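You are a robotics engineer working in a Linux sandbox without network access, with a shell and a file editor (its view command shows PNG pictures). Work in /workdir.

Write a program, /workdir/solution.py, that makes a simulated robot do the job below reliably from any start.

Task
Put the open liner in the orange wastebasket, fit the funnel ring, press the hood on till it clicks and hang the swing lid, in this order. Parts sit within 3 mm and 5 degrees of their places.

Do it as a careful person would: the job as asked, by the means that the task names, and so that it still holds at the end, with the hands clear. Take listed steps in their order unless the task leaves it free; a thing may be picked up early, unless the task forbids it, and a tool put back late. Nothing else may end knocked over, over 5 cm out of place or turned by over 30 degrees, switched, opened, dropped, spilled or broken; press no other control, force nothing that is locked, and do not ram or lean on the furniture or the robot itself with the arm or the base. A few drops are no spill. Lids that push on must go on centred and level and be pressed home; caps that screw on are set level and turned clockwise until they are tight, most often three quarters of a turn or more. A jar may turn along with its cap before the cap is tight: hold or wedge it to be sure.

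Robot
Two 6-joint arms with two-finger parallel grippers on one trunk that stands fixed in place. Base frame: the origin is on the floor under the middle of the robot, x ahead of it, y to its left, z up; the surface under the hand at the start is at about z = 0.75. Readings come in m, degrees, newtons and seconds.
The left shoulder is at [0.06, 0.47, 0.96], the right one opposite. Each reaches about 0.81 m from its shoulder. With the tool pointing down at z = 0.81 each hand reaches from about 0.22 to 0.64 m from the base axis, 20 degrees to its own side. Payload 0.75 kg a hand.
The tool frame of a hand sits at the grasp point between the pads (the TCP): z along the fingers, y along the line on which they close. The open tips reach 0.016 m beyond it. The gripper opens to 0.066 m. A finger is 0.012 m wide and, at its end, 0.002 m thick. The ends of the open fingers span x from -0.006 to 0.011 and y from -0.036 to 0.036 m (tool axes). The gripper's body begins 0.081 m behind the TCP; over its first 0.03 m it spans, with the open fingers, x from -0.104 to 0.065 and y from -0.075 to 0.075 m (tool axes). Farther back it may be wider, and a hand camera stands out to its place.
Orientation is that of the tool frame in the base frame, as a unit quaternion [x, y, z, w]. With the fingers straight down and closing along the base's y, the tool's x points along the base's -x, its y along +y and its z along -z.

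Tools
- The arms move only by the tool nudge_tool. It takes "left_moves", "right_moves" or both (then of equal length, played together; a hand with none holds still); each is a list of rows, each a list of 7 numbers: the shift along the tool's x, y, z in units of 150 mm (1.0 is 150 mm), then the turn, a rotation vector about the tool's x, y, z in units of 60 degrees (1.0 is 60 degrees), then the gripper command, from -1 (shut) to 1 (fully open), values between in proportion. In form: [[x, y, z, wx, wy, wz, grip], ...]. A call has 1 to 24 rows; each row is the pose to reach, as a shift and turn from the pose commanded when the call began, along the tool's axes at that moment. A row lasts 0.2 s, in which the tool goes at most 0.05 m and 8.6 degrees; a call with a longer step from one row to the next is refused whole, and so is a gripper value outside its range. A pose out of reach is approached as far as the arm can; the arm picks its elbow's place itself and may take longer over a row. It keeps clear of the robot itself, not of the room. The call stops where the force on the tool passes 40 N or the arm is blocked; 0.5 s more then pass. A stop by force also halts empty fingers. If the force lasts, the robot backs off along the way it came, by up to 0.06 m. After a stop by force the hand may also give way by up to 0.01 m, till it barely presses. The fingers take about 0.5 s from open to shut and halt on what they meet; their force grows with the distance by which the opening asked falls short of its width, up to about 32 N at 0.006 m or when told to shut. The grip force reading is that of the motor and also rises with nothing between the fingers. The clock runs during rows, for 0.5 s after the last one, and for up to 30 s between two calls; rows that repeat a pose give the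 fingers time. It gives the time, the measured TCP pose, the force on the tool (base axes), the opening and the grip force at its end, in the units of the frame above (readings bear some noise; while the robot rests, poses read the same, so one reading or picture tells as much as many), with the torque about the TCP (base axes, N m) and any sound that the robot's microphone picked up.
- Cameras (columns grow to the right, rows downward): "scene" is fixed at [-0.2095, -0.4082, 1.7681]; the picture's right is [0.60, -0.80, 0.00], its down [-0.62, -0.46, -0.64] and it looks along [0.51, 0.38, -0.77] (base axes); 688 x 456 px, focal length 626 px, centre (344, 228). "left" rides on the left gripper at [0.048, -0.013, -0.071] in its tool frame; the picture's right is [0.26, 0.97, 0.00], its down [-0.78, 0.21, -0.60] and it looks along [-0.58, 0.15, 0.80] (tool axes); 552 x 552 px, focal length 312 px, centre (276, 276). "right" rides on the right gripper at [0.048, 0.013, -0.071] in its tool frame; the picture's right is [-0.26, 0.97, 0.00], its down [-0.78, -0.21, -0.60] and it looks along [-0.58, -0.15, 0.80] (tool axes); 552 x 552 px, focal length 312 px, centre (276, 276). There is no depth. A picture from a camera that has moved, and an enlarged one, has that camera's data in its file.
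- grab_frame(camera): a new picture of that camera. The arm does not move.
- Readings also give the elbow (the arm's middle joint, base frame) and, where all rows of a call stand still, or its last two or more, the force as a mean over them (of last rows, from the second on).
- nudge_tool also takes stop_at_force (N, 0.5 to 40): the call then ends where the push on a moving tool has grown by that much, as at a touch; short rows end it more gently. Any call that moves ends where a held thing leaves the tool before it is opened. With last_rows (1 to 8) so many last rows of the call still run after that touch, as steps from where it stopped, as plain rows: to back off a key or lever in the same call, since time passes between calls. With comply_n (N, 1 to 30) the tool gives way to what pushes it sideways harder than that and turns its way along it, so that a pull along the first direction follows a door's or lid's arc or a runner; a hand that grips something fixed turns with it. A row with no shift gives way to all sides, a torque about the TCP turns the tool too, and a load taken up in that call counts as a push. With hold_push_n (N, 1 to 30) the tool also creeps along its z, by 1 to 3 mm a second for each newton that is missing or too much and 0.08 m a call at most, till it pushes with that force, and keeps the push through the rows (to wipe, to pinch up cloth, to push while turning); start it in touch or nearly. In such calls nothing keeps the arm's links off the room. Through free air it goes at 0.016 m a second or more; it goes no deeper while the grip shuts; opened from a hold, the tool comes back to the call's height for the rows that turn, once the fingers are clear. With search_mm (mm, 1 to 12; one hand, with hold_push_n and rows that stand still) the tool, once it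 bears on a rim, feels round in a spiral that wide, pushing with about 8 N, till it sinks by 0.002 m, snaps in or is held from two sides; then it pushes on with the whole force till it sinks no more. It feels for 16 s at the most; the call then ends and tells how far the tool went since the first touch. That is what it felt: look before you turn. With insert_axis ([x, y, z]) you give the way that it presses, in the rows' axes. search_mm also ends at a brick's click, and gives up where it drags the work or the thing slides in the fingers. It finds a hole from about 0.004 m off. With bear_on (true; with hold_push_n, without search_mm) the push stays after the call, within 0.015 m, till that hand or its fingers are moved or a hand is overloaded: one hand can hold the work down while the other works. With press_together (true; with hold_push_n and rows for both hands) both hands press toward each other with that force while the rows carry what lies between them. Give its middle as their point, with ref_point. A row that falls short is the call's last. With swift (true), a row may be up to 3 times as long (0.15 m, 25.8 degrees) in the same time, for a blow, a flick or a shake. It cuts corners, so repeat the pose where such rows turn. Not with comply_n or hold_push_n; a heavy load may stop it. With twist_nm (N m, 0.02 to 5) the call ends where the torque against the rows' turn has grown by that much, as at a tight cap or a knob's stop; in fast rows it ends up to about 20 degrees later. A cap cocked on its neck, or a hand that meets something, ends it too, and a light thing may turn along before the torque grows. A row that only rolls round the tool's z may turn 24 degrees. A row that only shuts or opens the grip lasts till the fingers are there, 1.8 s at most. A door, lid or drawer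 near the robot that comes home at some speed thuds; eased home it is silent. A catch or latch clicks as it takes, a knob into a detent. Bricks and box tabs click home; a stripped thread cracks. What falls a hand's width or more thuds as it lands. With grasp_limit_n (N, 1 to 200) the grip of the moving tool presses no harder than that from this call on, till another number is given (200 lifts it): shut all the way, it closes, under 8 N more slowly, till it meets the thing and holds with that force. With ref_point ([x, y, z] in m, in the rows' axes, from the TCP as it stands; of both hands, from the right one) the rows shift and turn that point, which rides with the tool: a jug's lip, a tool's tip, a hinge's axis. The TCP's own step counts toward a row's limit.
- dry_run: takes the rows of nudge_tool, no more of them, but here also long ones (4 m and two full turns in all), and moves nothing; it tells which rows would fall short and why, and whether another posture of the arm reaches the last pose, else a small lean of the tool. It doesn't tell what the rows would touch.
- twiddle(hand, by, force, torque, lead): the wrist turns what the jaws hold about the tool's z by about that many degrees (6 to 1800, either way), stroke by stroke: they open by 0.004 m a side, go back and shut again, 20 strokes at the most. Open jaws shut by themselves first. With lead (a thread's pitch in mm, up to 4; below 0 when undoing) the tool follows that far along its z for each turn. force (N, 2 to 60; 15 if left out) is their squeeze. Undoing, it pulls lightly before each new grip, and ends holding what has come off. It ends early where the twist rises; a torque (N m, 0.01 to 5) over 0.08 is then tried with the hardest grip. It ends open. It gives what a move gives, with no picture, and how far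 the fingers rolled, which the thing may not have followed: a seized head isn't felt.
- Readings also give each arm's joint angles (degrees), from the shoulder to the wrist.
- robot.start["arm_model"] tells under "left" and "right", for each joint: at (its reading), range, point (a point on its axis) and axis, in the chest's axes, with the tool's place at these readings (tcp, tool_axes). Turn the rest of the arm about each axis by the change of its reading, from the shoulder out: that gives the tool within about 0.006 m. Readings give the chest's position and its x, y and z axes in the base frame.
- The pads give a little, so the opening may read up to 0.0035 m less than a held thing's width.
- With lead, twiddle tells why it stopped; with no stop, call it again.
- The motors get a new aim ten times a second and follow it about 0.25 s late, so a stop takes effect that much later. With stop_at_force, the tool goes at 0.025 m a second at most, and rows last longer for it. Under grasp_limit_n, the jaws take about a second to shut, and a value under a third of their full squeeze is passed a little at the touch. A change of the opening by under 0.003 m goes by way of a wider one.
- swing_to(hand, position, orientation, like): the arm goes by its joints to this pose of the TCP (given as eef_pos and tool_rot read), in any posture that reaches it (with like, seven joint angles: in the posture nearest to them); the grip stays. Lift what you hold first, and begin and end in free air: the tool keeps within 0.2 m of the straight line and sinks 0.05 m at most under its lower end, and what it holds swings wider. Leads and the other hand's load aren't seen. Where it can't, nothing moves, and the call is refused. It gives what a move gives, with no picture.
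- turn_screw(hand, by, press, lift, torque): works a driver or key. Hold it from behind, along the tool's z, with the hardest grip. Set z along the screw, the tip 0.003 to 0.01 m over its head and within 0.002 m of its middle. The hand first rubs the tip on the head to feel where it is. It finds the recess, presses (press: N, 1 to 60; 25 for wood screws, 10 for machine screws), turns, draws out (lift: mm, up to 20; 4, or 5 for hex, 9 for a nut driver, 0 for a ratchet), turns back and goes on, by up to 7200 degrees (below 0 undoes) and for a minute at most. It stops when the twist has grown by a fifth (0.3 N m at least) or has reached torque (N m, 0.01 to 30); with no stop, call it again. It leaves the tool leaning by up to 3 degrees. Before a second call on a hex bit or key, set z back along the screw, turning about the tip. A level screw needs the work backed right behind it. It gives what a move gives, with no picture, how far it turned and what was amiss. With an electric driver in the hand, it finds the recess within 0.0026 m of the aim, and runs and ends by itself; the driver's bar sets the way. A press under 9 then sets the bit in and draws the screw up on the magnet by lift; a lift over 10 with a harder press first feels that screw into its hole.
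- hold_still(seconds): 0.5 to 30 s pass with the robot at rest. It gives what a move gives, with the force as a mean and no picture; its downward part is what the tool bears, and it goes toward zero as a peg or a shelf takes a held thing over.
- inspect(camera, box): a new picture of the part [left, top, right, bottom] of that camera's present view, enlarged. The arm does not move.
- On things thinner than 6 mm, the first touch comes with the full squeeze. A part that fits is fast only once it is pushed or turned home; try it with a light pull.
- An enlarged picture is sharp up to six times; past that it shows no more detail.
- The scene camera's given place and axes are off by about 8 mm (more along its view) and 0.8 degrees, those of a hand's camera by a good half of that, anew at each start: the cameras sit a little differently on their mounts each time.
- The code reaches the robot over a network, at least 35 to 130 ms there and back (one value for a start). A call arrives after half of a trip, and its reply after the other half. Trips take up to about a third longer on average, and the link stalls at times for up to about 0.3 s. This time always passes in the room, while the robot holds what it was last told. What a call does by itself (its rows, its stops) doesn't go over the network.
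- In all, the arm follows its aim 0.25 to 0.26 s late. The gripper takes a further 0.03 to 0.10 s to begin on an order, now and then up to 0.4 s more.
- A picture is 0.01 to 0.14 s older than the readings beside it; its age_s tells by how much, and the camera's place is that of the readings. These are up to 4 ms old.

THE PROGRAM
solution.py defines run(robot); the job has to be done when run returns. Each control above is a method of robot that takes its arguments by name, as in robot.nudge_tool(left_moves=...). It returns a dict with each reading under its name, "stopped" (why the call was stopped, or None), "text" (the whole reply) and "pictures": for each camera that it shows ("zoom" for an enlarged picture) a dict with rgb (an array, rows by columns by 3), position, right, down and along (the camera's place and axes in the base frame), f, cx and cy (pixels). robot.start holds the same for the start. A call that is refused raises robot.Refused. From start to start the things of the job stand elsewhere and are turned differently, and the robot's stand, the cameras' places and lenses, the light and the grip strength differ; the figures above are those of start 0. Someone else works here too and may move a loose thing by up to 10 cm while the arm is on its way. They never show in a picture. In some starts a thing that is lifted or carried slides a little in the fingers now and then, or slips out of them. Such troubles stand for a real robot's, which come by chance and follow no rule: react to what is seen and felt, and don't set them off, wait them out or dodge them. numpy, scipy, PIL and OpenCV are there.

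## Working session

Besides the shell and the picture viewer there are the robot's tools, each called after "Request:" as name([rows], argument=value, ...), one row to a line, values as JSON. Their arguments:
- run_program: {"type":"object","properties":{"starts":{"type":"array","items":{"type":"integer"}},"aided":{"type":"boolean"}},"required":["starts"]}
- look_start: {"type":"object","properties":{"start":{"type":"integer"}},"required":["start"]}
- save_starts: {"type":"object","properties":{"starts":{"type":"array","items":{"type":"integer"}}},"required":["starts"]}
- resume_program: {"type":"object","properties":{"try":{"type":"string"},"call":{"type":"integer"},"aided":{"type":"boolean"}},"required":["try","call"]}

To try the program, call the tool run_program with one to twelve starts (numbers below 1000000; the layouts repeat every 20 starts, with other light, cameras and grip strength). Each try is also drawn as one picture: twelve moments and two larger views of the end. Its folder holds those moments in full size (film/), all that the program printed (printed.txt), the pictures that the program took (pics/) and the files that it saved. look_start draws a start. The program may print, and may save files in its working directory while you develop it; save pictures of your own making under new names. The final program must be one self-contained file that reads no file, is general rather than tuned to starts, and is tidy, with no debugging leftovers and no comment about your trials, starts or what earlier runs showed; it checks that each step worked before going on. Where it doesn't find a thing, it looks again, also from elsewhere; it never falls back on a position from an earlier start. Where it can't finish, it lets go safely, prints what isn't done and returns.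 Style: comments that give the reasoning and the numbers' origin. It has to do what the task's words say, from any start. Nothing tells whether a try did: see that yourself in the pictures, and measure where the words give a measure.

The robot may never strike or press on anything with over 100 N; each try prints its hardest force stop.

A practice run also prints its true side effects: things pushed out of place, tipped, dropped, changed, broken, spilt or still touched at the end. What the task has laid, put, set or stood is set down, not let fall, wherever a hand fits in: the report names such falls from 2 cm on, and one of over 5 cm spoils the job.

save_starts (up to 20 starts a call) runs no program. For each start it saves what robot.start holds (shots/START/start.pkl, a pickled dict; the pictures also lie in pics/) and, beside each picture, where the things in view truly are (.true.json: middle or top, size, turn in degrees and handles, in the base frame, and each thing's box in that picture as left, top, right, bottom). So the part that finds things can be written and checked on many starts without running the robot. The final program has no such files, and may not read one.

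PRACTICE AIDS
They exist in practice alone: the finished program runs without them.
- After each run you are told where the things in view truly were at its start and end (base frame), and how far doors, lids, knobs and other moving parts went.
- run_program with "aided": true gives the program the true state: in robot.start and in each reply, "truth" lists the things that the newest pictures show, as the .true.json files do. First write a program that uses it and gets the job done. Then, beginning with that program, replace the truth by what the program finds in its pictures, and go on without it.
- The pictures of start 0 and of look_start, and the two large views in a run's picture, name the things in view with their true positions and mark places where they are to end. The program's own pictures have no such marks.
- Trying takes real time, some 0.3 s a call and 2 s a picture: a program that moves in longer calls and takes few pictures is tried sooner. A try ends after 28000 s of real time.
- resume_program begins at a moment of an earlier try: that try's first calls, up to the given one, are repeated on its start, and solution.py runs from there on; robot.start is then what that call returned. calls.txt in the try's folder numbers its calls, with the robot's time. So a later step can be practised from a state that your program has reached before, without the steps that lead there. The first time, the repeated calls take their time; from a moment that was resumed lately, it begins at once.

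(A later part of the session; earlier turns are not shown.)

```bash
cd /workdir && ls && wc -l src/*.py && cat mk.sh && cat src/f_job.py
```

```text
__pycache__
dev
mk.sh
mont.py
pics
runs
shots
solution.py
src
src_old2
src_old3
src_old4
start0
v
  239 src/a_geometry.py
  334 src/b_vision.py
  216 src/c_arm.py
  156 src/d_rig.py
  284 src/e_plan.py
  613 src/f_job.py
 1842 total
#!/bin/bash
# no argument: final file; "dev": with diagnostics; other: experiment
cd /workdir
if [ -z "$1" ]; then cat src/[a-z]_*.py | grep -v '#D$' > solution.py
else cat src/[a-z]_*.py dev/exp_base.py dev/$1.py > solution.py; fi
python3 -m py_compile solution.py


# ---------------------------------------------------------------- how the parts go in

def tipped(pivot, rise_x, rise_y):
    """A tilt about a low point (mm) that makes a part rise by these angles (degrees) along x and y."""
    return about(np.multiply(pivot, MM), np.array([rise_y, -rise_x, 0]) * DEG)


def way_in(shape, side, droop):
    """The poses, relative to its seat, through which a part goes in; it is lined up at the first.

    The arms are good to about 2 mm, the hood's and the lid's fits to 1.5 and 1.1 mm. So these
    go in tilted: the low end dips in with room to spare and slides up to its wall, which leaves
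    the whole play for the high end. Should it slide too far, the light basket gives way.
    `side` has the signs (x, y) of the low end.
    """
    x, y = side
    if shape is LINER:
        # Leaning away from the outer finger, it leaves that 8 mm more room at the basket's rim.
        low = tipped((58 * x, 44.3 * y, 0), -3 * x, -3 * y)
        steps = [((0, 0, height), low) for height in (160, 6)]
    elif shape is RING:
        # The far edge is set on the rim; the near one follows till the finger under it nears the rim.
        low, last = (tipped((75 * x, 62.5 * y, 22.5), -x * angle, -y * angle) for angle in (droop, 6.5 if y else 5.5))
        steps = [((x, y, 9), low), ((x / 2, y / 2, -1), low), ((x / 2, y / 2, -1), last)]
    elif shape is HOOD:
        # The skirt is 15.5 mm deep, and the tilt lifts the next corners by 10.5 mm.
        low = tipped((76.5 * x, 64 * y, 0), -4 * x, -4.8 * y)
        steps = [((10 * x, 10 * y, 22), low), ((-2 * x, -2 * y, 6), low), ((-2 * x, -2 * y, 5), np.eye(4))]
    else:
        # The lid's ends meet the gables from 15 mm over the seat on; the tilt lifts one end by 12 mm.
        low = tipped((58.2 * x, 0, 22), -6 * x, 0)
        steps = [((-8 * x, 0, 21), low), ((1.8 * x, 0, 5), low), ((1.2 * x, 0, 1), np.eye(4))]
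    return [shift(*np.multiply(step, MM)) @ tilt for step, tilt in steps]


# ---------------------------------------------------------------- the job

ORDER = (LINER, RING, HOOD, LID)
# How far a seated part may seem off, along (mm) and about (degrees) x, y and z. The liner has play,
# and gets the task's 3 mm less the measuring's error. The ring has to lie flat on the rim, and the
# hood's skirt centres it. Hood and lid are either home, or one end is up by 8 mm or more.
SEATED = {LINER: (1.5, 1.5, 4, 3, 3, 3), RING: (2.4, 2.4, 8, 1.6, 1.6, 2),
          HOOD: (5, 5, 8, 3, 2.5, 4), LID: (5, 5, 5, 6, 2.5, 3)}
# The demand sideways eases with each push, since what then still seems off is the measuring's error.
EASING = (1, 1.15, 1.3, 1.5, 4)
TRIES = 5
CLOSELY = (2 * MM,) * 3 + (0.7 * DEG,) * 3
LYING = (8 * MM, 8 * MM, 3 * MM, 1 * DEG, 1 * DEG, 4 * DEG)
ROUGHLY = (5 * MM,) * 3 + (3 * DEG,) * 3
RETURNED = (1 * MM,) * 3 + (0.2 * DEG,) * 3  # a camera that has come back to a post
ON_TOOL = (0.3 * MM,) * 3 + (0.1 * DEG,) * 3  # a camera in the frame of its own hand
UNTOUCHED = (0.5 * MM, 0.5 * MM, 0.2 * MM, 0.1 * DEG, 0.1 * DEG, 0.2 * DEG)
NUDGED = (3 * MM, 3 * MM, 0.3 * MM, 0.3 * DEG, 0.3 * DEG, 1.5 * DEG)
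NEAR_SEARCH = (11, 7, 5, 3, 2.5)


class Job:
    def __init__(self, robot):
        self.rig = Rig(robot)
        self.stack = BASKET  # the basket with all that is fitted to it, as one shape
        self.fitted = {}  # shape -> pose in the basket's frame
        self.loose = None  # that pose of the present part, once it has been let go on the basket
        self.plan = None  # of the part that is in a hand
        self.in_hand = None  # that part's pose in the tool frame
        self.trail = []  # joint angles by which it was carried
        self.pushed = []  # the walls at which it has been pushed since it was let go
        self.observer = None  # the hand that watches the basket
        self.posts = []  # its tool pose at each post, the present one first, and its readings' correction
        self.basket = None  # the basket's pose as it sees it

    # ------------------------------------------------------------ finding

    def survey(self):
        """Looks for the basket and all parts, from enough places to calibrate both arms as well."""
        rig = self.rig
        for hand, shapes in ((rig.left, [BASKET, LINER, LID]), (rig.right, [BASKET, RING, HOOD])):
            rig.search(hand, shapes, looks=3)

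    def find(self, shape):
        """Searches the whole table with one hand, then the other; tells whether the shape is there."""
        rig = self.rig
        side = rig.place(shape)[1, 3] if shape.name in rig.spot_of else 0
        return any(not rig.search(hand, [shape]) for hand in sorted(rig.hands, key=lambda hand: -hand.side * side))

    def seat(self, shape, basket):
        return basket @ shift(z=SEAT[shape])

    def whole(self, shape):
        """The basket with all that is on it."""
        if self.loose is None:
            return self.stack
        both = self.stack.joined(shape, self.loose)
        both.slack = 1.3 * MM  # the part's pose is known no better
        return both

    def desk(self, shape):
        """What is around when this part is moved."""
        rig = self.rig
        places = {other: rig.place(other) for other in (self.stack, *ORDER) if other.name in rig.spot_of}
        return Desk([entry for entry in places.items() if entry[0] not in (shape, *self.fitted)],
                    [places[other][:2, 3] for other in (shape, *self.fitted) if other in places],
                    np.mean([frame[:2, 3] for frame in places.values()], 0),
                    min(apply(frame, other.points)[:, 0].min() for other, frame in places.items()))

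    def choose_posts(self, plan):
        """Finds the free hand two posts from which its camera sees the part go in, since one view
        tells depth poorly."""
        rig, hand, shape = self.rig, plan.hand, plan.shape
        observer, basket = rig.other(hand), rig.place(BASKET)
        hover = raised(plan.goal, TRAVEL[shape]) if shape is LINER else shift(z=0.02) @ plan.goal
        way = [plan.source, *carry_path(plan), plan.goal]
        tools = [frame @ plan.grip for frame in way] + [plan.source @ plan.grip @ LOOK_BACK]
        poses = [hand.linkage.angles(tool) for tool in tools] + hand.drawn_back(tools[-1])
        busy = np.concatenate([arm_points(hand, angles) for angles in poses]
                              + [apply(frame, shape.points[::20]) for frame in way])
        # The liner is tall and its slant shows best from the side; the rest is seen from above.
        height, elevations = (0.18, (25, 35)) if shape is LINER else (0.16, (35, 55))
        scene = ([Body(hover, FIXED, shape), Body(basket, FIXED, self.stack)], apply(basket, (0, 0, height)),
                 elevations, busy, [apply(hover @ plan.grip, gripper_surface(0.005))])
        first = plan_view(observer, *scene, (hover @ plan.grip @ hand.mount)[:3, 3])
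        if first is None:
            raise Trouble("there is no place from which to watch the basket")
        second = plan_view(observer, *scene, (first @ observer.mount)[:3, 3], observer.linkage.angles(first))
        hand.park()
        self.observer, self.basket, observer.opening = observer, basket, FULL_OPENING
        self.posts = [(view, None) for view in (first, second) if view is not None]

    def rounds(self):
        """Takes the observer to each post in turn, and yields the post once the arm is at rest."""
        for number, post in enumerate(self.posts):
            if number:
                self.observer.go(post[0])
            elif np.linalg.norm((post[0] - self.observer.tool())[:3, 3]) > 0.03:
                self.observer.visit(post[0])
            self.rig.rest()
            yield post
        self.posts.reverse()

    def fix_posts(self, shape):
        """Has the observer fix its own pose by the basket from each post, while nothing is in the way."""
        rig, observer, fixed = self.rig, self.observer, []
        for view, _ in self.rounds():
            picture = rig.picture(observer, apply(self.basket, (0, 0, 0.11)))
            seen = rig.relocate(observer, self.whole(shape), picture)
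            fixed.insert(0, (view, inverse(seen) @ picture.camera.pose @ inverse(observer.as_read() @ observer.mount)))
            print("  post", (apply(inverse(self.basket), (view @ observer.mount)[:3, 3]) / MM).round())  #D
        self.basket = rig.place(BASKET)
        self.posts = [(view, self.basket @ correction) for view, correction in fixed]

    # ------------------------------------------------------------ fetching

    def pick(self, plan):
        """Grips the part, looking again on the way down and just before the fingers close."""
        rig, hand, shape, source = self.rig, plan.hand, plan.shape, plan.source
        play = 16 if shape is RING else 24  # under the ring's flange there is little room for a finger
        hand.opening = min(FULL_OPENING, (plan.pinch.thickness + play) * MM)
        hand.visit(source @ plan.grip @ LOOK_BACK)
        if self.loose is None and shape is not LINER:  # too little of the liner shows to learn from
            source = same_way(rig.relocate(hand, shape, rig.picture(hand)), source)
        else:
            source = self.confirm(hand, shape, source)
        hand.glide(source @ plan.grip @ shift(z=-0.035))
        for attempt in range(3):
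            found = self.confirm(hand, shape, source)
            if attempt and np.linalg.norm(offset(found @ plan.grip, hand.tool())[:3]) < 2.5 * MM:
                break
            source = found
            hand.land(source @ plan.grip)
        print("  landed", fmt(offset(found @ plan.grip, hand.tool())))  #D
        self.plan, self.in_hand, self.trail = plan._replace(source=found), inverse(plan.grip), []
        hand.grip(0)
        print("  width", hand.width(), rig.reading[hand.name + "_grasp_force"])  #D
        self.check_grip()
        if self.loose is None:
            hand.glide(shift(z=0.04) @ hand.tool(), 0.25)
        else:
            hand.follow(shift(z=0.024) @ hand.tool(), 0.2)
        hand.glide(raised(found, TRAVEL[shape]) @ plan.grip)
        self.check_grip()

    def confirm(self, hand, shape, frame):
        """Checks in a new picture that a part still lies near frame; returns the pose refined."""
        picture, fits = self.rig.picture(hand), []
        picture.camera.doubt = np.array(ON_TOOL)
        body, within = (shape, np.eye(4)) if self.loose is None else (self.whole(shape), self.loose)
        for doubt, reaches in ((CLOSELY, NEAR_SEARCH), (LYING, WIDE_SEARCH)):
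            part = Body(frame @ inverse(within), doubt, body)
            fit([picture], [part], reaches)
            fits.append((*picture.support(part), part.pose @ within))
            print("  confirm %.2f/%d" % fits[-1][:2], fmt(offset(frame, fits[-1][2])))  #D
            if fits[-1][0] > 0.8:
                break
        support, count, found = max(fits, key=lambda entry: entry[0])
        if support < 0.6 and count > 25:
            raise Trouble(f"the {shape.name} is not where it was")
        return found if count > 25 else frame

    def holding(self):
        """Whether the pinch holds; the pads give, so the opening reads a little under the thickness."""
        thickness = self.plan.pinch.thickness * MM
        return max(0.5 * MM, thickness - 4.3 * MM) < self.plan.hand.width() < thickness + 4 * MM

    def check_grip(self):
        if not self.holding():
            self.plan.hand.caution += 1
            raise Trouble(f"the {self.plan.shape.name} is not firmly in the fingers")

    def carry(self):
        """Takes the held part to over its goal."""
        plan = self.plan
        self.trail = [plan.hand.angles_for(frame @ plan.grip) for frame in carry_path(plan)]
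        plan.hand.move(self.trail, 0.6)
        self.check_grip()

    def set_down(self, frame):
        """Lowers the held part and lets it go."""
        plan = self.plan
        plan.hand.glide(shift(z=0.02) @ frame @ plan.grip, 0.3)
        plan.hand.follow(frame @ plan.grip)
        self.release()

    def release(self):
        """Opens the fingers by no more than there is room for, and takes the hand away."""
        shape, hand = self.plan.shape, self.plan.hand
        tool, width, self.plan = hand.tool(), hand.width(), None
        if shape is RING:
            # Drawn out, the slanted fingers would hook the funnel and drag it along. So they open
            # step by step, while the hand rises by a little more than the lower one sinks.
            for step in range(1, 7):
                hand.grip(width + step * 7 * MM)
                hand.follow(shift(z=step * (3.5 * abs(tool[2, 1]) + 1) * MM) @ tool)
            way = np.array([0, 0, 1])
        else:
            hand.grip(width + (2.5 if shape is LINER else 12) * MM)
            # They leave as straight up as their pads allow, since moving along the wall would drag the part.
            way = unit((0, 0, 1) - tool[:3, 1] * tool[2, 1])
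        hand.follow(shift(*0.024 * way) @ hand.tool())
        hand.glide(shift(*0.015 * way) @ hand.tool(), 0.2)
        hand.opening = min(hand.opening + 0.01, FULL_OPENING)
        hand.park()

    def put_back(self):
        """After a mishap: a part that is still held goes back whence it came, and both hands get clear."""
        plan = self.plan
        if plan and plan.hand.width() > 0.4 * MM:
            hand = plan.hand
            if self.trail:
                hand.glide(raised(hand.tool(), hand.linkage.tool(self.trail[-1] + hand.error)[2, 3]), 0.25)
                nearest = np.abs(self.trail - hand.read()).max(1).argmin()
                hand.move(self.trail[nearest::-1], 0.6)
            self.set_down(plan.source)
            if plan.source[2, 3] < TABLE + 2 * MM:
                self.loose = None
        elif plan:
            plan.hand.grip(0.02)
            self.plan = None
        with contextlib.suppress(Trouble):  # the right hand may be in its way
            self.rig.left.retreat()
        self.rig.right.retreat()
        self.rig.left.retreat()

    # ------------------------------------------------------------ fitting

    def measure(self, shape, starts, basket_doubt, doubt=ROUGHLY):
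        """Fits a part, from the best of several first guesses, and the basket to new pictures.

        The observer has seen the basket uncovered from its posts, so its views are the reference.
        """
        rig, observer, pictures = self.rig, self.observer, []
< truncated lines 300-351 >
...]
            side = np.where(np.abs(jut) > 0.7 * MM, np.sign(jut), side)
        droop = np.arcsin(-held[2, :2] @ (side * across)) / DEG
        frames = [seat @ step for step in way_in(shape, side * across if shape in (LINER, RING) else side, max(droop, 7))]
        tools = [frame @ inverse(self.in_hand) for frame in frames]
        if shape is RING:
            # Its grip is a hinge, so the hand need not turn as the near edge comes down.
            hinge = np.r_[-side * across * (RING.size[:2] - 4.4 * MM), RING.size[2]]
            tools[2] = shift(*apply(frames[2], hinge) - apply(frames[1], hinge)) @ tools[1]
        if shape is LINER:
            # It is let go a little short of the floor, since a foot that touches slides away as it rights
            # itself; and, by 15 mm at most, before the outer finger's back meets the rim.
            lift = shift(z=np.clip(5 * MM - over_rim(inverse(self.basket) @ tools[1], 4.5 * MM), 0, 9 * MM))
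            frames[1], tools[1] = lift @ frames[1], lift @ tools[1]
        return frames, tools

    def line_up(self, basket_doubt):
        """Measures and corrects the held part till it is at the start of its way in; returns the tool poses."""
        hand = self.plan.hand
        for attempt in range(5):
            held = self.measure_held(basket_doubt if attempt == 0 else UNTOUCHED)
            frames, tools = self.tools_in()
            miss = offset(frames[0], held)
            print("  miss", fmt(miss))  #D
            # The demand eases from try to try, since the joints' friction sets a limit.
            if np.abs(miss / np.repeat([2.5 * MM, 1.5 * DEG], 3)).max() < 1 + attempt / 4:
                return tools
            hand.land(tools[0])
        raise Trouble(f"the {self.plan.shape.name} cannot be lined up")

    def insert(self):
        """Puts the held part in its seat; backs out and tries again if it has caught on an edge."""
        plan, hand, shape = self.plan, self.plan.hand, self.plan.shape
        if shape is RING:
            droop = (54 - plan.pinch.slant) * DEG
            axis = unit(np.cross((plan.grip @ TIP)[:3, 3] * (plan.pinch.closing == 0, plan.pinch.closing == 90, 0), (0, 0, -1)))
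            self.in_hand = self.in_hand @ about(apply(plan.grip @ TIP, (0, 0, -0.013)), -axis * droop)
        for attempt in range(3):
            tools = self.line_up(NUDGED if attempt else UNTOUCHED)
            if shape is LINER:  # it has 9 mm to spare at the rim
                hand.land(tools[1], 0.25)
                self.check_grip()
                return
            hand.follow(tools[1])
            hand.follow(tools[2])
            grip = self.in_hand
            if shape is RING:
                self.in_hand = inverse(hand.tool()) @ self.tools_in()[0][2]
            held = self.measure_held(NUDGED)
            goal = self.tools_in()[0][2]
            proud = (apply(inverse(goal) @ held, shape.points) - shape.points)[:, 2].max()
            print("  went in", fmt(offset(goal, held)), "highest %.1f" % (proud / MM), self.rig.reading[hand.name + "_contact_force"])  #D
            if proud < {RING: 7, HOOD: 6, LID: 5}[shape] * MM:
                return
            hand.follow(shift(z=0.01) @ tools[0], 0.2)
            self.in_hand = grip
        raise Trouble(f"the {shape.name} does not go in")

    def inspect(self, shape):
        """Measures how the part sits on the basket."""
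        seat = self.seat(shape, self.basket)
        self.rig.rest(1)
        starts = [seat] + [seat @ shift(z=4 * MM) @ about((0, 0, shape.size[2] / 2), (x * 6 * DEG, y * 6 * DEG, 0))
                           for x, y in ((1, 0), (-1, 0), (0, 1), (0, -1))]
        if shape is LINER:
            # It stands on the basket's floor, and only from above does its whole mouth show.
            view = plan_overhead(self.observer, apply(self.basket, (0, 0, 0.14)))
            self.posts = self.posts if view is None else [(view, None)]
            frame = self.measure(shape, [seat], NUDGED, NUDGED)
        else:
            frame = self.measure(shape, starts, NUDGED)
        self.loose = inverse(self.basket) @ same_way(frame, self.basket)
        self.rig.new_spot(BASKET, self.basket)
        print("  sits", fmt(offset(self.seat(shape, np.eye(4)), self.loose)))  #D
        self.rig.rest(); tru(self.rig.reading, shape)  #D

    def sits(self, shape):
        """Whether the part is in its seat."""
        if self.loose is None:
            return False
        middle = shift(z=shape.size[2] / 2)
        miss = offset(self.seat(shape, np.eye(4)) @ middle, self.loose @ middle) / np.repeat([MM, DEG], 3)
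        miss[[0, 1, 5]] /= EASING[len(self.pushed)]
        return (np.abs(miss) < SEATED[shape]).all()

    def next_push(self, shape):
        """The wall at which to push, by how much, and the frame on the rim's outside at which to do so.

        The ring is pushed inward where its flange juts out, the liner outward where it stands off.
        A push that has not helped is not repeated while another wall calls for one.
        """
        options = []
        for quarter in range(4):
            wall, (length, width) = spin(z=quarter * np.pi / 2), np.roll(shape.size[:2], quarter)
            edge = inverse(wall) @ self.loose @ wall
            _, ends, heights = apply(edge, [(side * 0.6 * length, width, shape.size[2]) for side in (1, -1)]).T
            # An edge that is up is perched on the rim. A turned part is pushed where it is off more.
            perched = max(0, heights.min() - apply(edge, (0, 0, shape.size[2]))[2])
            ends = (ends - width) * (1 if shape is RING else -1) + perched / 2
            along = 0.6 * length * (ends[0] - ends[1]) / np.abs(ends).sum()
            rim = wall @ shift(along, np.roll(BASKET.size[:2], quarter)[1], BASKET.size[2] - 1.5 * MM)
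            options.append(((ends.max() < 1 * MM, self.pushed.count(quarter), -ends.max()), quarter, ends.max(), rim))
        return min(options, key=lambda option: option[0])[1:]

    def can_nudge(self, shape):
        """Whether the part is the liner or the ring and lies off the middle, but by no more than a push can mend."""
        if shape not in (LINER, RING) or self.loose is None or len(self.pushed) + 1 == len(EASING):
            return False
        miss = offset(self.seat(shape, np.eye(4)), self.loose)
        return not self.sits(shape) and np.hypot(*miss[:2]) < 0.025 and np.linalg.norm(miss[3:]) < 12 * DEG

    def centre(self, shape):
        """Pushes the part to the middle. The basket's rim stops the outer pad and so serves as a gauge;
        the pad is sent 2.5 mm too far, for the arm's errors, and the light basket gives way."""
        rig = self.rig
        quarter, distance, rim = self.next_push(shape)
        self.pushed.append(quarter)
        choice = plan_nudge(rig.hands, shape, self.basket @ rim)
        if choice is None:
            return
        hand, tool, opening = choice
        print("== nudge", hand.name, quarter, "%.1f" % (distance / MM), fmt(offset(self.basket @ rim, tool @ DOWN)), "%.1f" % (opening / MM), rig.reading["time_s"])  #D
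        rig.other(hand).park()
        outward, frame = (self.basket @ rim)[:3, 1], self.basket @ self.loose
        aside = shift(*outward * (distance + 9.5 * MM if shape is RING else 0))
        tool = shift(*outward * -2.5 * MM) @ tool
        hand.opening = min(opening + 0.02, FULL_OPENING)
        hand.visit(shift(z=0.05) @ aside @ tool)
        tool = self.confirm(hand, shape, frame) @ inverse(frame) @ tool
        if shape is RING:
            # The pad wipes down at the end, which levels a ring whose far corner has dropped behind the rim.
            hand.land(shift(z=6 * MM) @ aside @ tool)
            hand.follow(shift(z=6 * MM) @ tool)
            hand.follow(tool)
            rig.rest(); tru(rig.reading, shape)  #D
            hand.follow(shift(*outward * 7.5 * MM) @ tool)
        else:
            # The fingers straddle liner and rim, and close in small steps so as not to flick it.
            hand.land(tool)
            for play in (16, 12, 8, 4, 0):
                hand.grip(opening + play * MM)
            rig.rest(); print("  gauge", hand.width(), rig.reading[hand.name + "_grasp_force"]); tru(rig.reading, shape)  #D
            for play in (6, 20):
                hand.grip(opening + play * MM)
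        hand.glide(shift(z=0.035) @ hand.tool(), 0.3)
        hand.park()
        self.inspect(shape)

    def press(self):
        """Presses the hood down with both hands, harder step by step, till it is heard to click."""
        rig = self.rig
        tools = plan_press(rig.hands, self.seat(HOOD, rig.place(BASKET)))
        if tools is None:
            raise Trouble("the hands cannot both reach the hood")
        print("  press", *(fmt(offset(self.seat(HOOD, rig.place(BASKET)), tool @ TIP @ DOWN)) for tool in tools))  #D
        for hand in rig.hands:
            hand.park()
        for hand, tool in zip(rig.hands, tools):
            hand.opening = 0
            hand.visit(shift(z=0.028) @ tool)
            hand.land(shift(z=0.01) @ tool)
        goals = {hand: hand.angles_for(tool) + hand.bias for hand, tool in zip(rig.hands, tools)}
        rig.snapped = False
        # A command that is off by a multiple of the sag makes the soft joints push straight down,
        # and as hard with either hand.
        for push in np.arange(0, 4, 0.25):
            rig.send({hand: np.linspace(hand.aim, goal + push * hand.sag(goal), 4)[1:] for hand, goal in goals.items()})
            print("  push", push, *(rig.reading[h.name + "_contact_force"] for h in rig.hands), *(((h.tool() - t)[:3, 3] / MM).round(1) for h, t in zip(rig.hands, tools))); tru(rig.reading, HOOD)  #D
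            if rig.snapped:
                break
        rig.send({hand: np.linspace(hand.aim, hand.angles_for(shift(z=0.028) @ tool), 8)[1:]
                  for hand, tool in zip(rig.hands, tools)})
        for hand in rig.hands:
            hand.park()
        if not rig.snapped:
            raise Trouble("the hood does not click")

    # ------------------------------------------------------------ the whole

    def choose(self, shape):
        """The plan that brings the part to its seat, after moving it to within the other hand's reach if need be."""
        rig, basket = self.rig, self.rig.place(BASKET)
        seat = self.seat(shape, basket)
        if self.loose is not None:
            route = [plan_transfer(rig.hands, shape, basket @ self.loose, seat, self.desk(shape))]
        else:
            route = plan_route(rig.hands, shape, rig.place(shape), seat, self.desk(shape))
        print("==", shape.name, [desc(plan) for plan in route], rig.reading["time_s"])  #D
        if len(route) > 1:
            rig.other(route[0].hand).park()
            self.pick(route[0])
            self.carry()
            self.set_down(route[0].goal)
            rig.new_spot(shape, route[0].goal)
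            if not self.find(shape):
                raise Trouble(f"the {shape.name} is not where it was put")
            route = [plan_transfer(rig.hands, shape, rig.place(shape), seat, self.desk(shape))]
        if not route or route[0] is None:
            raise Trouble(f"neither hand can take the {shape.name} to its seat")
        return route[0]

    def mount(self, shape):
        """Takes the part from the table, or from where it sits askew, and puts it in its seat."""
        plan = self.choose(shape)
        self.choose_posts(plan)
        self.fix_posts(shape)
        self.pick(plan)
        self.carry()
        self.loose = self.seat(shape, np.eye(4))
        self.insert()
        self.release()
        self.pushed = []
        self.inspect(shape)

    def on_table(self, shape):
        """Looks for the part on the table, and for the basket."""
        self.loose = None
        return self.find(shape) and self.find(self.stack)

    def on_basket(self, shape):
        """Looks for the basket, and for the part on it."""
        rig, self.loose = self.rig, self.seat(shape, np.eye(4))
        if not self.find(self.whole(shape)) and not self.find(self.stack) and BASKET.name not in rig.spot_of:
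            return False
        seat = self.seat(shape, rig.place(BASKET))
        plan = plan_transfer(rig.hands, shape, seat, seat, self.desk(shape))
        if plan is None:
            raise Trouble("the basket is out of reach")
        self.choose_posts(plan)
        try:
            self.inspect(shape)
        except Trouble:
            return False
        return True

    def take_stock(self, shape):
        """Finds the basket and the part anew, looking for it first where it most likely is."""
        self.put_back()
        places = (self.on_table, self.on_basket)[::1 if self.loose is None else -1]
        if not any(look(shape) for look in places):
            raise Trouble(f"the {shape.name} or the basket is not to be seen")

    def add_to_stack(self, shape):
        """Takes a seated part as done. It lies level; hood and lid also settle into the middle, more
        exactly than the pictures can tell."""
        place = self.seat(shape, np.eye(4))
        if shape in (LINER, RING):
            place = place @ shift(*self.loose[:2, 3]) @ spin(z=heading(self.loose))
        if shape is LINER and np.hypot(*place[:2, 3]) > 3 * MM:
            print(f"The liner stays {np.hypot(*place[:2, 3]) / MM:.0f} mm off the middle.")
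        self.fitted[shape], self.loose, self.pushed = place, None, []
        self.stack = self.stack.joined(shape, place, shape is not LINER)

    def complete(self, shape):
        """Fits one part; after a mishap it takes stock and tries again."""
        unsure = shape.name not in self.rig.spot_of or BASKET.name not in self.rig.spot_of
        for _ in range(TRIES):
            try:
                if unsure:
                    self.take_stock(shape)
                unsure = False
                if not self.sits(shape) and not self.can_nudge(shape):
                    self.mount(shape)
                while self.can_nudge(shape):
                    self.centre(shape)
                if self.sits(shape):
                    if shape is HOOD:
                        self.press()
                    self.add_to_stack(shape)
                    return
                print(f"The {shape.name} sits askew; once more.")
            except Trouble as trouble:
                print(f"Trouble: {trouble}.")
                unsure = True
        raise Trouble(f"the {shape.name} is not in place after {TRIES} tries")


def run(robot):
    job = Job(robot)
    try:
        job.survey()
        for shape in ORDER:
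            job.complete(shape)
    except Trouble as trouble:
        print(f"Giving up: {trouble}.")
    try:
        job.put_back()
    except Trouble as trouble:
        print(f"The hands are not parked: {trouble}.")
    missing = [shape.name for shape in ORDER if shape not in job.fitted]
    print("Not done: " + ", ".join(missing) if missing else "Done.")
```

```bash
cd /workdir && cat src/e_plan.py
```

```text
# ---------------------------------------------------------------- choosing grips and views

# Heights of the parts' feet in the finished basket: its floor is 4 mm thick, the ring's 2.5 mm
# flange lies on the 150 mm rim, the hood's plate on the flange, and the pins in the notches.
SEAT = {LINER: 4 * MM, RING: 127.5 * MM, HOOD: 137 * MM, LID: 156.8 * MM}
# Heights of the feet on the way: 3 cm over what is to be crossed; the ring droops by up to 5 cm.
TRAVEL = {LINER: 0.935, RING: 0.975, HOOD: 0.94, LID: 0.965}
LOOK_BACK = shift(z=-0.11)  # from here the hand's camera shows the whole part that it is about to grip

# A pinch: where the fingers' end goes (mm, part frame), the heading along which they close, their
# slant from the vertical, the thickness between them (mm), and a cost for being less firm.
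Pinch = collections.namedtuple("Pinch", "point closing slant thickness cost")
# A plan: `grip` is the tool in the part's frame, `turn` the part's turn from source to goal, or
# None if it cannot stay upright on the way.
Plan = collections.namedtuple("Plan", "hand shape pinch grip source goal turn cost")
# What is on the desk: the other things (shape and pose), the spots that parts have left free, and
# the middle (x, y) and the front (x) of the row in which they all stood.
Desk = collections.namedtuple("Desk", "things spots middle front")


def pinches(shape, lean):
    """The ways to pinch a part. The hand may lean along the pinched wall, since the pads stay flat."""
    if shape is LINER:
        # Pinched in the middle of a wall, the liner bends and hangs 20 degrees askew; next to a corner
        # it hangs nearly straight. A hand that leans over the corner has to stay farther from it.
        for side in (1, -1):
            gap = 12 + 22 * max(0, np.tan(side * lean))
            cost = (gap - 12) / 3 + abs(lean) / (6 * DEG)  # a leaning finger also meets the basket's rim sooner
            yield Pinch((side * (60.8 - gap), 46.8, 121), 90, 0, 1.5, cost)
            yield Pinch((60.1, -side * (47.5 - gap), 121), 0, 0, 1.5, cost + 1)
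    elif shape is RING:
        # The slope leaves upright fingers only 3 mm of the flange. Slanted ones get deep enough
        # for the outer one to prop up the funnel, once the ring has drooped by 12 to 30 degrees.
        # The more it droops, the sooner it slides off that finger.
        for (slant, depth), along in itertools.product(((40, 16), (35, 13.5), (30, 11)), (0, -20, 20)):
            inward, z = depth * np.sin(slant * DEG), 23.75 - depth * np.cos(slant * DEG)
            cost = (40 - slant) ** 2 / 11 + abs(along) / 8
            yield Pinch((along, 58.1 - inward, z), 90, slant, 7, cost)
            yield Pinch((70.6 - inward, along, z), 0, slant, 7, cost + 0.5)
    elif shape is HOOD:
        yield Pinch((61.7, 0, 30), 0, 0, 4.9, 0)  # a gable
    else:
        yield Pinch((0, 0, 32.5), 90, 0, 5.4, 0)  # the tab, across
        yield Pinch((0, 0, 33), 0, 0, 43.2, 2)  # and along


def grips(shape):
    """Pinches, their tool poses in the part's frame and their leans."""
    for lean, half, flip in itertools.product(np.arange(-56, 57, 8) * DEG, (0, np.pi), (0, np.pi)):
        for pinch in pinches(shape, lean):
            wall = spin(z=half) @ shift(*np.multiply(pinch.point, MM)) @ spin(z=(pinch.closing - 90) * DEG)
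            yield pinch, wall @ spin(x=-pinch.slant * DEG) @ spin(y=lean) @ spin(z=flip) @ DOWN @ inverse(TIP), abs(lean)


def clearance(points, shape, frame):
    """Least distance of points from the box round a part."""
    local = apply(inverse(frame), points) - (0, 0, shape.size[2] / 2)
    return np.linalg.norm(np.maximum(np.abs(local) - shape.size * (1, 1, 0.5), 0), axis=1).min()


def raised(frame, height):
    """The pose with its origin at this height."""
    return shift(z=height - frame[2, 3]) @ frame


def carry_path(plan):
    """Poses of a part on its way from over its source to over its goal."""
    start, end = (raised(frame, TRAVEL[plan.shape]) for frame in (plan.source, plan.goal))
    if plan.turn is None:  # the joints take the shortest way, and the part is lifted by as much as it dips
        ends = [plan.hand.angles_for(frame @ plan.grip) + plan.hand.error for frame in (start, end)]
        frames = [plan.hand.linkage.tool(angles) @ inverse(plan.grip) for angles in np.linspace(*ends, 13)]
        return [shift(z=start[2, 3] - apply(frame, plan.shape.points)[:, 2].min()) @ frame for frame in frames]
    # It turns late, away from the clutter.
    turn = plan.turn + (heading(end) - heading(start) - plan.turn + np.pi) % (2 * np.pi) - np.pi
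    return [shift(*(end - start)[:3, 3] * share) @ about(start[:3, 3], (0, 0, turn * share ** 1.5)) @ start
            for share in np.linspace(0, 1, 13)]


def solve_path(hand, tools):
    """Joint angles along tool poses, or None if the arm cannot follow them without a jump."""
    path = []
    for tool in tools:
        path.append(hand.linkage.solve(tool))
        if path[-1] is None or np.abs(path[-1] - path[-2:][0]).max() > 60 * DEG:
            return None


def over_rim(tool, opening):
    """How high the fingers' backs pass over the basket's rim; the tool pose is in the basket's frame."""
    backs = [(np.linspace(*FINGER_EDGES[0], 30) + (0, opening / 2, 0)) * (x, y, 1) for x in (-0.5, 1) for y in (-1, 1)]
    backs = apply(tool, np.concatenate(backs))
    return backs[(np.abs(backs[:, :2]) > (71.8 * MM, 59.3 * MM)).any(1), 2].min(initial=1) - BASKET.size[2]


def crowding(frame, pinch, grip, obstacles):
    """Cost of gripping or releasing a part at frame, for the hand's nearness to the table and other parts."""
    tool = frame @ grip
    hull = apply(tool, HULL)
    tips = apply(tool @ TIP, [(0, side * (pinch.thickness / 2 + 20) * MM, 0) for side in (-1, 1)])
    around = np.r_[hull, tips, apply(tool @ LOOK_BACK, HULL)]
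    room = min([hull[:, 2].min() - TABLE] + [
        clearance(around, *other) for other in obstacles if clearance(frame[None, :3, 3], *other) > 0.02])
    return max(0, 0.03 - room) / 0.007 if room > 8 * MM else np.inf


def trespass(tools, middle):
    """Cost of these tool poses for how deep the hand gets into the zones where the desk's clutter is.

    They are counted from the middle of the row of parts, with 3 cm to spare: a leaflet leans at the
    desk's left end, a tall divider stands at the right end, and cups stand behind.
    """
    x, y, z = (np.concatenate([apply(tool, HULL) for tool in tools]) - (*middle, TABLE)).T
    zones = ((x - 0.37 * z, y - 0.34, 0.24 - z), (x - 0.13, -y - 0.45, 0.35 - z), (x - 0.2, 0.14 - z))
    return (max(np.min(zone, 0).max(initial=0) for zone in zones) / 0.012) ** 2


def plan_transfer(hands, shape, source, target, desk):
    """Chooses hand, grip and turn for taking a part from source to target; None if there is no way."""
    options, height = [], TRAVEL[shape]
    for hand, (pinch, grip, lean) in itertools.product(hands, grips(shape)):
        pick = source @ grip
        ends = solve_path(hand, [pick @ LOOK_BACK, pick, raised(source, height) @ grip])
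        for half in (0, np.pi) * (ends is not None):
            goal = target @ spin(z=half)
            over = solve_path(hand, [raised(goal, height) @ grip, goal @ grip])
            # An elbow bent by 28 degrees leaves 2 cm of reach for lining the part up.
            if over is None or over[:, 2].min() < hand.linkage.crank + 28 * DEG:
                continue
            stretch = max(0, 55 * DEG - np.r_[ends, over][:, 2].min())
            grazing = max(0, (pick @ hand.mount)[2, 2] + 0.65)  # the camera should look down on the part
            cost = (pinch.cost * hand.caution + (lean / (22 * DEG)) ** 2 + stretch / (8 * DEG) + 12 * grazing
                    + sum(crowding(frame, pinch, grip, desk.things) for frame in (source, goal)))
            turn = (heading(goal) - heading(source) + np.pi) % (2 * np.pi) - np.pi
            options += [Plan(hand, shape, pinch, grip, source, goal, way, cost + (5 if way is None else abs(way) / (150 * DEG)))
                        for way in (turn, turn - np.copysign(2 * np.pi, turn), None) if cost < np.inf]
    best = None
    for plan in sorted(options, key=lambda plan: plan.cost):
        if best and best.cost < plan.cost:
            break
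        hand, look = plan.hand, source @ plan.grip @ LOOK_BACK
        tools = [frame @ plan.grip for frame in (source, *carry_path(plan), plan.goal)]
        approach = [look, *map(hand.linkage.tool, hand.drawn_back(look))]
        cost = plan.cost + hand.caution * trespass(approach + tools, desk.middle)
        if (not best or cost < best.cost) and solve_path(hand, tools) is not None:
            best = plan._replace(cost=cost)
    return best


def plan_route(hands, shape, source, seat, desk):
    """The direct transfer to the seat or, if that is much more awkward, one by way of a free spot.

    Returns the transfers, none if there is no way.
    """
    direct = plan_transfer(hands, shape, source, seat, desk)
    best = (direct.cost, [direct]) if direct else (np.inf, [])
    regrip = 8  # what a second grip costs
    for (x, y), yaw, aside in itertools.product(desk.spots, np.arange(0, 180, 20) * DEG, (0, -0.04)):
        halt = shift(x, y + aside * np.sign(y - seat[1, 3]), TABLE) @ spin(z=yaw)
        halt[0, 3] += min(0, desk.front - apply(halt, shape.points)[:, 0].min())  # as near to the robot as is safe
        if best[0] < regrip + 3 or min(clearance(apply(halt, shape.points), *other) for other in desk.things) < 0.02:
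            continue
        second = plan_transfer(hands, shape, halt, seat, desk)
        first = second and second.cost + regrip < best[0] and plan_transfer(hands, shape, source, halt, desk)
        if first and first.cost + second.cost + regrip < best[0]:
            best = (first.cost + second.cost + regrip, [first, second])
    return best[1]


def arm_points(hand, angles):
    """Points on the gripper's hull and along the forearm."""
    frames = hand.linkage.frames(angles)
    return np.concatenate([apply(frames[5], HULL), apply(frames[5], [(0, -0.036, 0.016), (0, 0.036, 0.016)]),
                           np.linspace(frames[2][:3, 3], frames[4][:3, 3], 6)])


def plan_view(hand, bodies, target, elevations, busy, screens, other_eye, start=None):
    """The tool pose from which the hand's camera shows most of the bodies' contours, or None.

    The hand keeps clear of the busy points, also on its way from the joint angles start. Screens
    are triangles that hide things. A view at right angles to that from other_eye is preferred,
    since each camera judges depth poorly.
    """
    options = []
    for azimuth, elevation, distance, up in itertools.product(
            range(0, 360, 15), range(25, 66, 10), (0.28, 0.33, 0.39, 0.46), (1, -1)):
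        eye = (shift(*target) @ spin(z=azimuth * DEG) @ spin(y=-elevation * DEG) @ shift(x=distance))[:3, 3]
        tool = hand.looking(eye, target, (0, 0, up))
        angles = hand.linkage.solve(tool)
        if angles is None or abs(angles[3]) > 100 * DEG:
            continue
        way = [angles] if start is None else np.linspace(angles, start, 5)[:-1]
        points = np.concatenate([arm_points(hand, step) for step in way])
        room = np.linalg.norm(points[:, None] - busy, axis=2).min()
        # Behind the basket stand tall things; in front of it nothing is higher than 0.97 m.
        if points[:, 2].min() < 0.99 or points[points[:, 2] < 1.1, 0].max(initial=0) > target[0] + 0.03 or room < 0.07:
            continue
        square = np.linalg.norm(np.cross(unit(eye - target), unit(other_eye - target)))
        steep = max(0, elevations[0] - elevation, elevation - elevations[1])
        options.append(((0.5 if start is None else 2) * square - 2.5 * distance + 5 * min(room, 0.11) - 0.1 * abs(angles[3]) - steep / 40, tool))

    def merit(option):
        tool = option[1]
        camera, shares = tool @ hand.mount, []
        hiding = np.concatenate([*screens, apply(tool, gripper_surface(FULL_OPENING))])
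        for body in bodies:
            index, contour = body.shape.visible((inverse(body.pose) @ camera)[:3, 3])
            rim = apply(body.pose, body.shape.points[index[contour]][::4])
            seen = apply(inverse(camera), rim)
            others = [apply(other.pose, other.shape.triangles) for other in bodies if other is not body]
            inside = (np.abs(seen[:, :2]) < 0.8 * seen[:, 2:]).all(1)
            shares.append((inside & ~behind(np.concatenate([hiding, *others]), camera[:3, 3], rim)).mean())
        return option[0] + np.average(np.log(np.add(shares, 0.05)), weights=(2, 1))

    return max(sorted(options, key=lambda option: -option[0])[:25], key=merit, default=(0, None))[1]


def plan_overhead(hand, target):
    """The tool pose from which the hand's camera looks down on a point most steeply, or None."""
    homeward = np.arctan2(*(hand.linkage.base[:3, 3] - target)[1::-1])
    for elevation, up in itertools.product(range(85, 40, -10), (1, -1)):
        eye = (shift(*target) @ spin(z=homeward) @ spin(y=-elevation * DEG) @ shift(x=0.28))[:3, 3]
        tool = hand.looking(eye, target, (0, 0, up))
        if hand.linkage.solve(tool) is not None:
            return tool
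    return None


def plan_nudge(hands, shape, wall):
    """The hand, tool pose and opening that lay one pad on the basket's rim from outside, or None.

    The frame wall has its origin on the rim's outside and its y axis outward. For the ring the
    hand is wide open, with the other finger in the hole. For the liner the other pad is where the
    inside of the centred liner's wall is: 16.4 mm inward, from 13 mm under the rim down.
    """
    options, (depth, start) = [], (11 * MM, 0.02) if shape is RING else (22 * MM, 0)
    for hand, lean, slant, flip in itertools.product(hands, range(-48, 49, 8), (-8, 0, 8), (0, np.pi)):
        gauge = 16.4 * MM - np.sin(slant * DEG) * (13 * MM if slant > 0 else depth)
        opening = FULL_OPENING if shape is RING else gauge
        tool = (wall @ spin(x=-slant * DEG) @ shift(0, -opening / 2, -depth) @ spin(y=lean * DEG)
                @ spin(z=flip) @ DOWN @ inverse(TIP))
        path = solve_path(hand, [shift(z=up) @ shift(*out * wall[:3, 1]) @ tool
                                 for up, out in ((0.05, start), (0, start), (0, -0.005))])
        if path is not None:
            stretch = max(0, 55 * DEG - path[:, 2].min()) / (8 * DEG)
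            jut = max(0, apply(tool, HULL)[:, 0].max() - wall[0, 3] - 0.06) / 0.02
            options.append(((lean / 22) ** 2 + abs(slant) / 4 + stretch + jut, hand, tool, opening))
    return min(options, key=lambda option: option[0])[1:] if options else None


def plan_press(hands, hood):
    """Tool poses that set both hands' shut fingers on opposite points of the hood's plate, or None.

    The hood clicks only if it goes down level, and its middle is open, so it takes two hands.
    Each keeps 25 mm to its own side of an upright plane through the hood's middle.
    """
    planes = np.array([(np.sin(angle), np.cos(angle), 0) for angle in np.arange(-60, 61, 15) * DEG])
    options = []
    for x, y in itertools.product((0, -30, 30, -55, 55), (-57, 57)):
        choices = []
        for hand in hands:
            point = apply(hood, np.array([x * hand.side, y * hand.side, 18]) * MM)
            homeward = np.arctan2(*(hand.linkage.base[:3, 3] - point)[1::-1])
            costs, tools = [np.full(len(planes), np.inf)], [None]
            for lean, veer, roll in itertools.product(range(8, 57, 12), (-35, 0, 35), range(0, 360, 30)):
                tool = (shift(*point) @ spin(z=homeward + veer * DEG) @ spin(y=lean * DEG)
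                        @ spin(z=roll * DEG) @ DOWN @ inverse(TIP))
                hull = apply(tool, HULL)
                room = (hand.side * (hull - hood[:3, 3]) @ planes.T).min(0)
                # The fingers must not lean over the opening, where the gables are.
                if room.max() < 0.025 or tool[:3, 2] @ hood[:3, 1] * np.sign(y * hand.side) > 0.15:
                    continue
                angles = hand.linkage.solve(tool)
                if angles is not None and hand.linkage.solve(shift(z=0.03) @ tool) is not None:
                    stretch = max(0, 55 * DEG - angles[2]) / (8 * DEG)
                    jut = max(0, hull[:, 0].max() - hood[0, 3] - 0.08) / 0.02
                    costs.append(np.where(room < 0.025, np.inf, (lean / 25) ** 2 + stretch + jut + abs(x) / 60))
                    tools.append(tool)
            choices.append([(cost.min(), tools[cost.argmin()]) for cost in np.transpose(costs)])
        options += [(left[0] + right[0], [left[1], right[1]]) for left, right in zip(*choices)]
    cost, tools = min(options, key=lambda option: option[0])
    return tools if cost < np.inf else None
```

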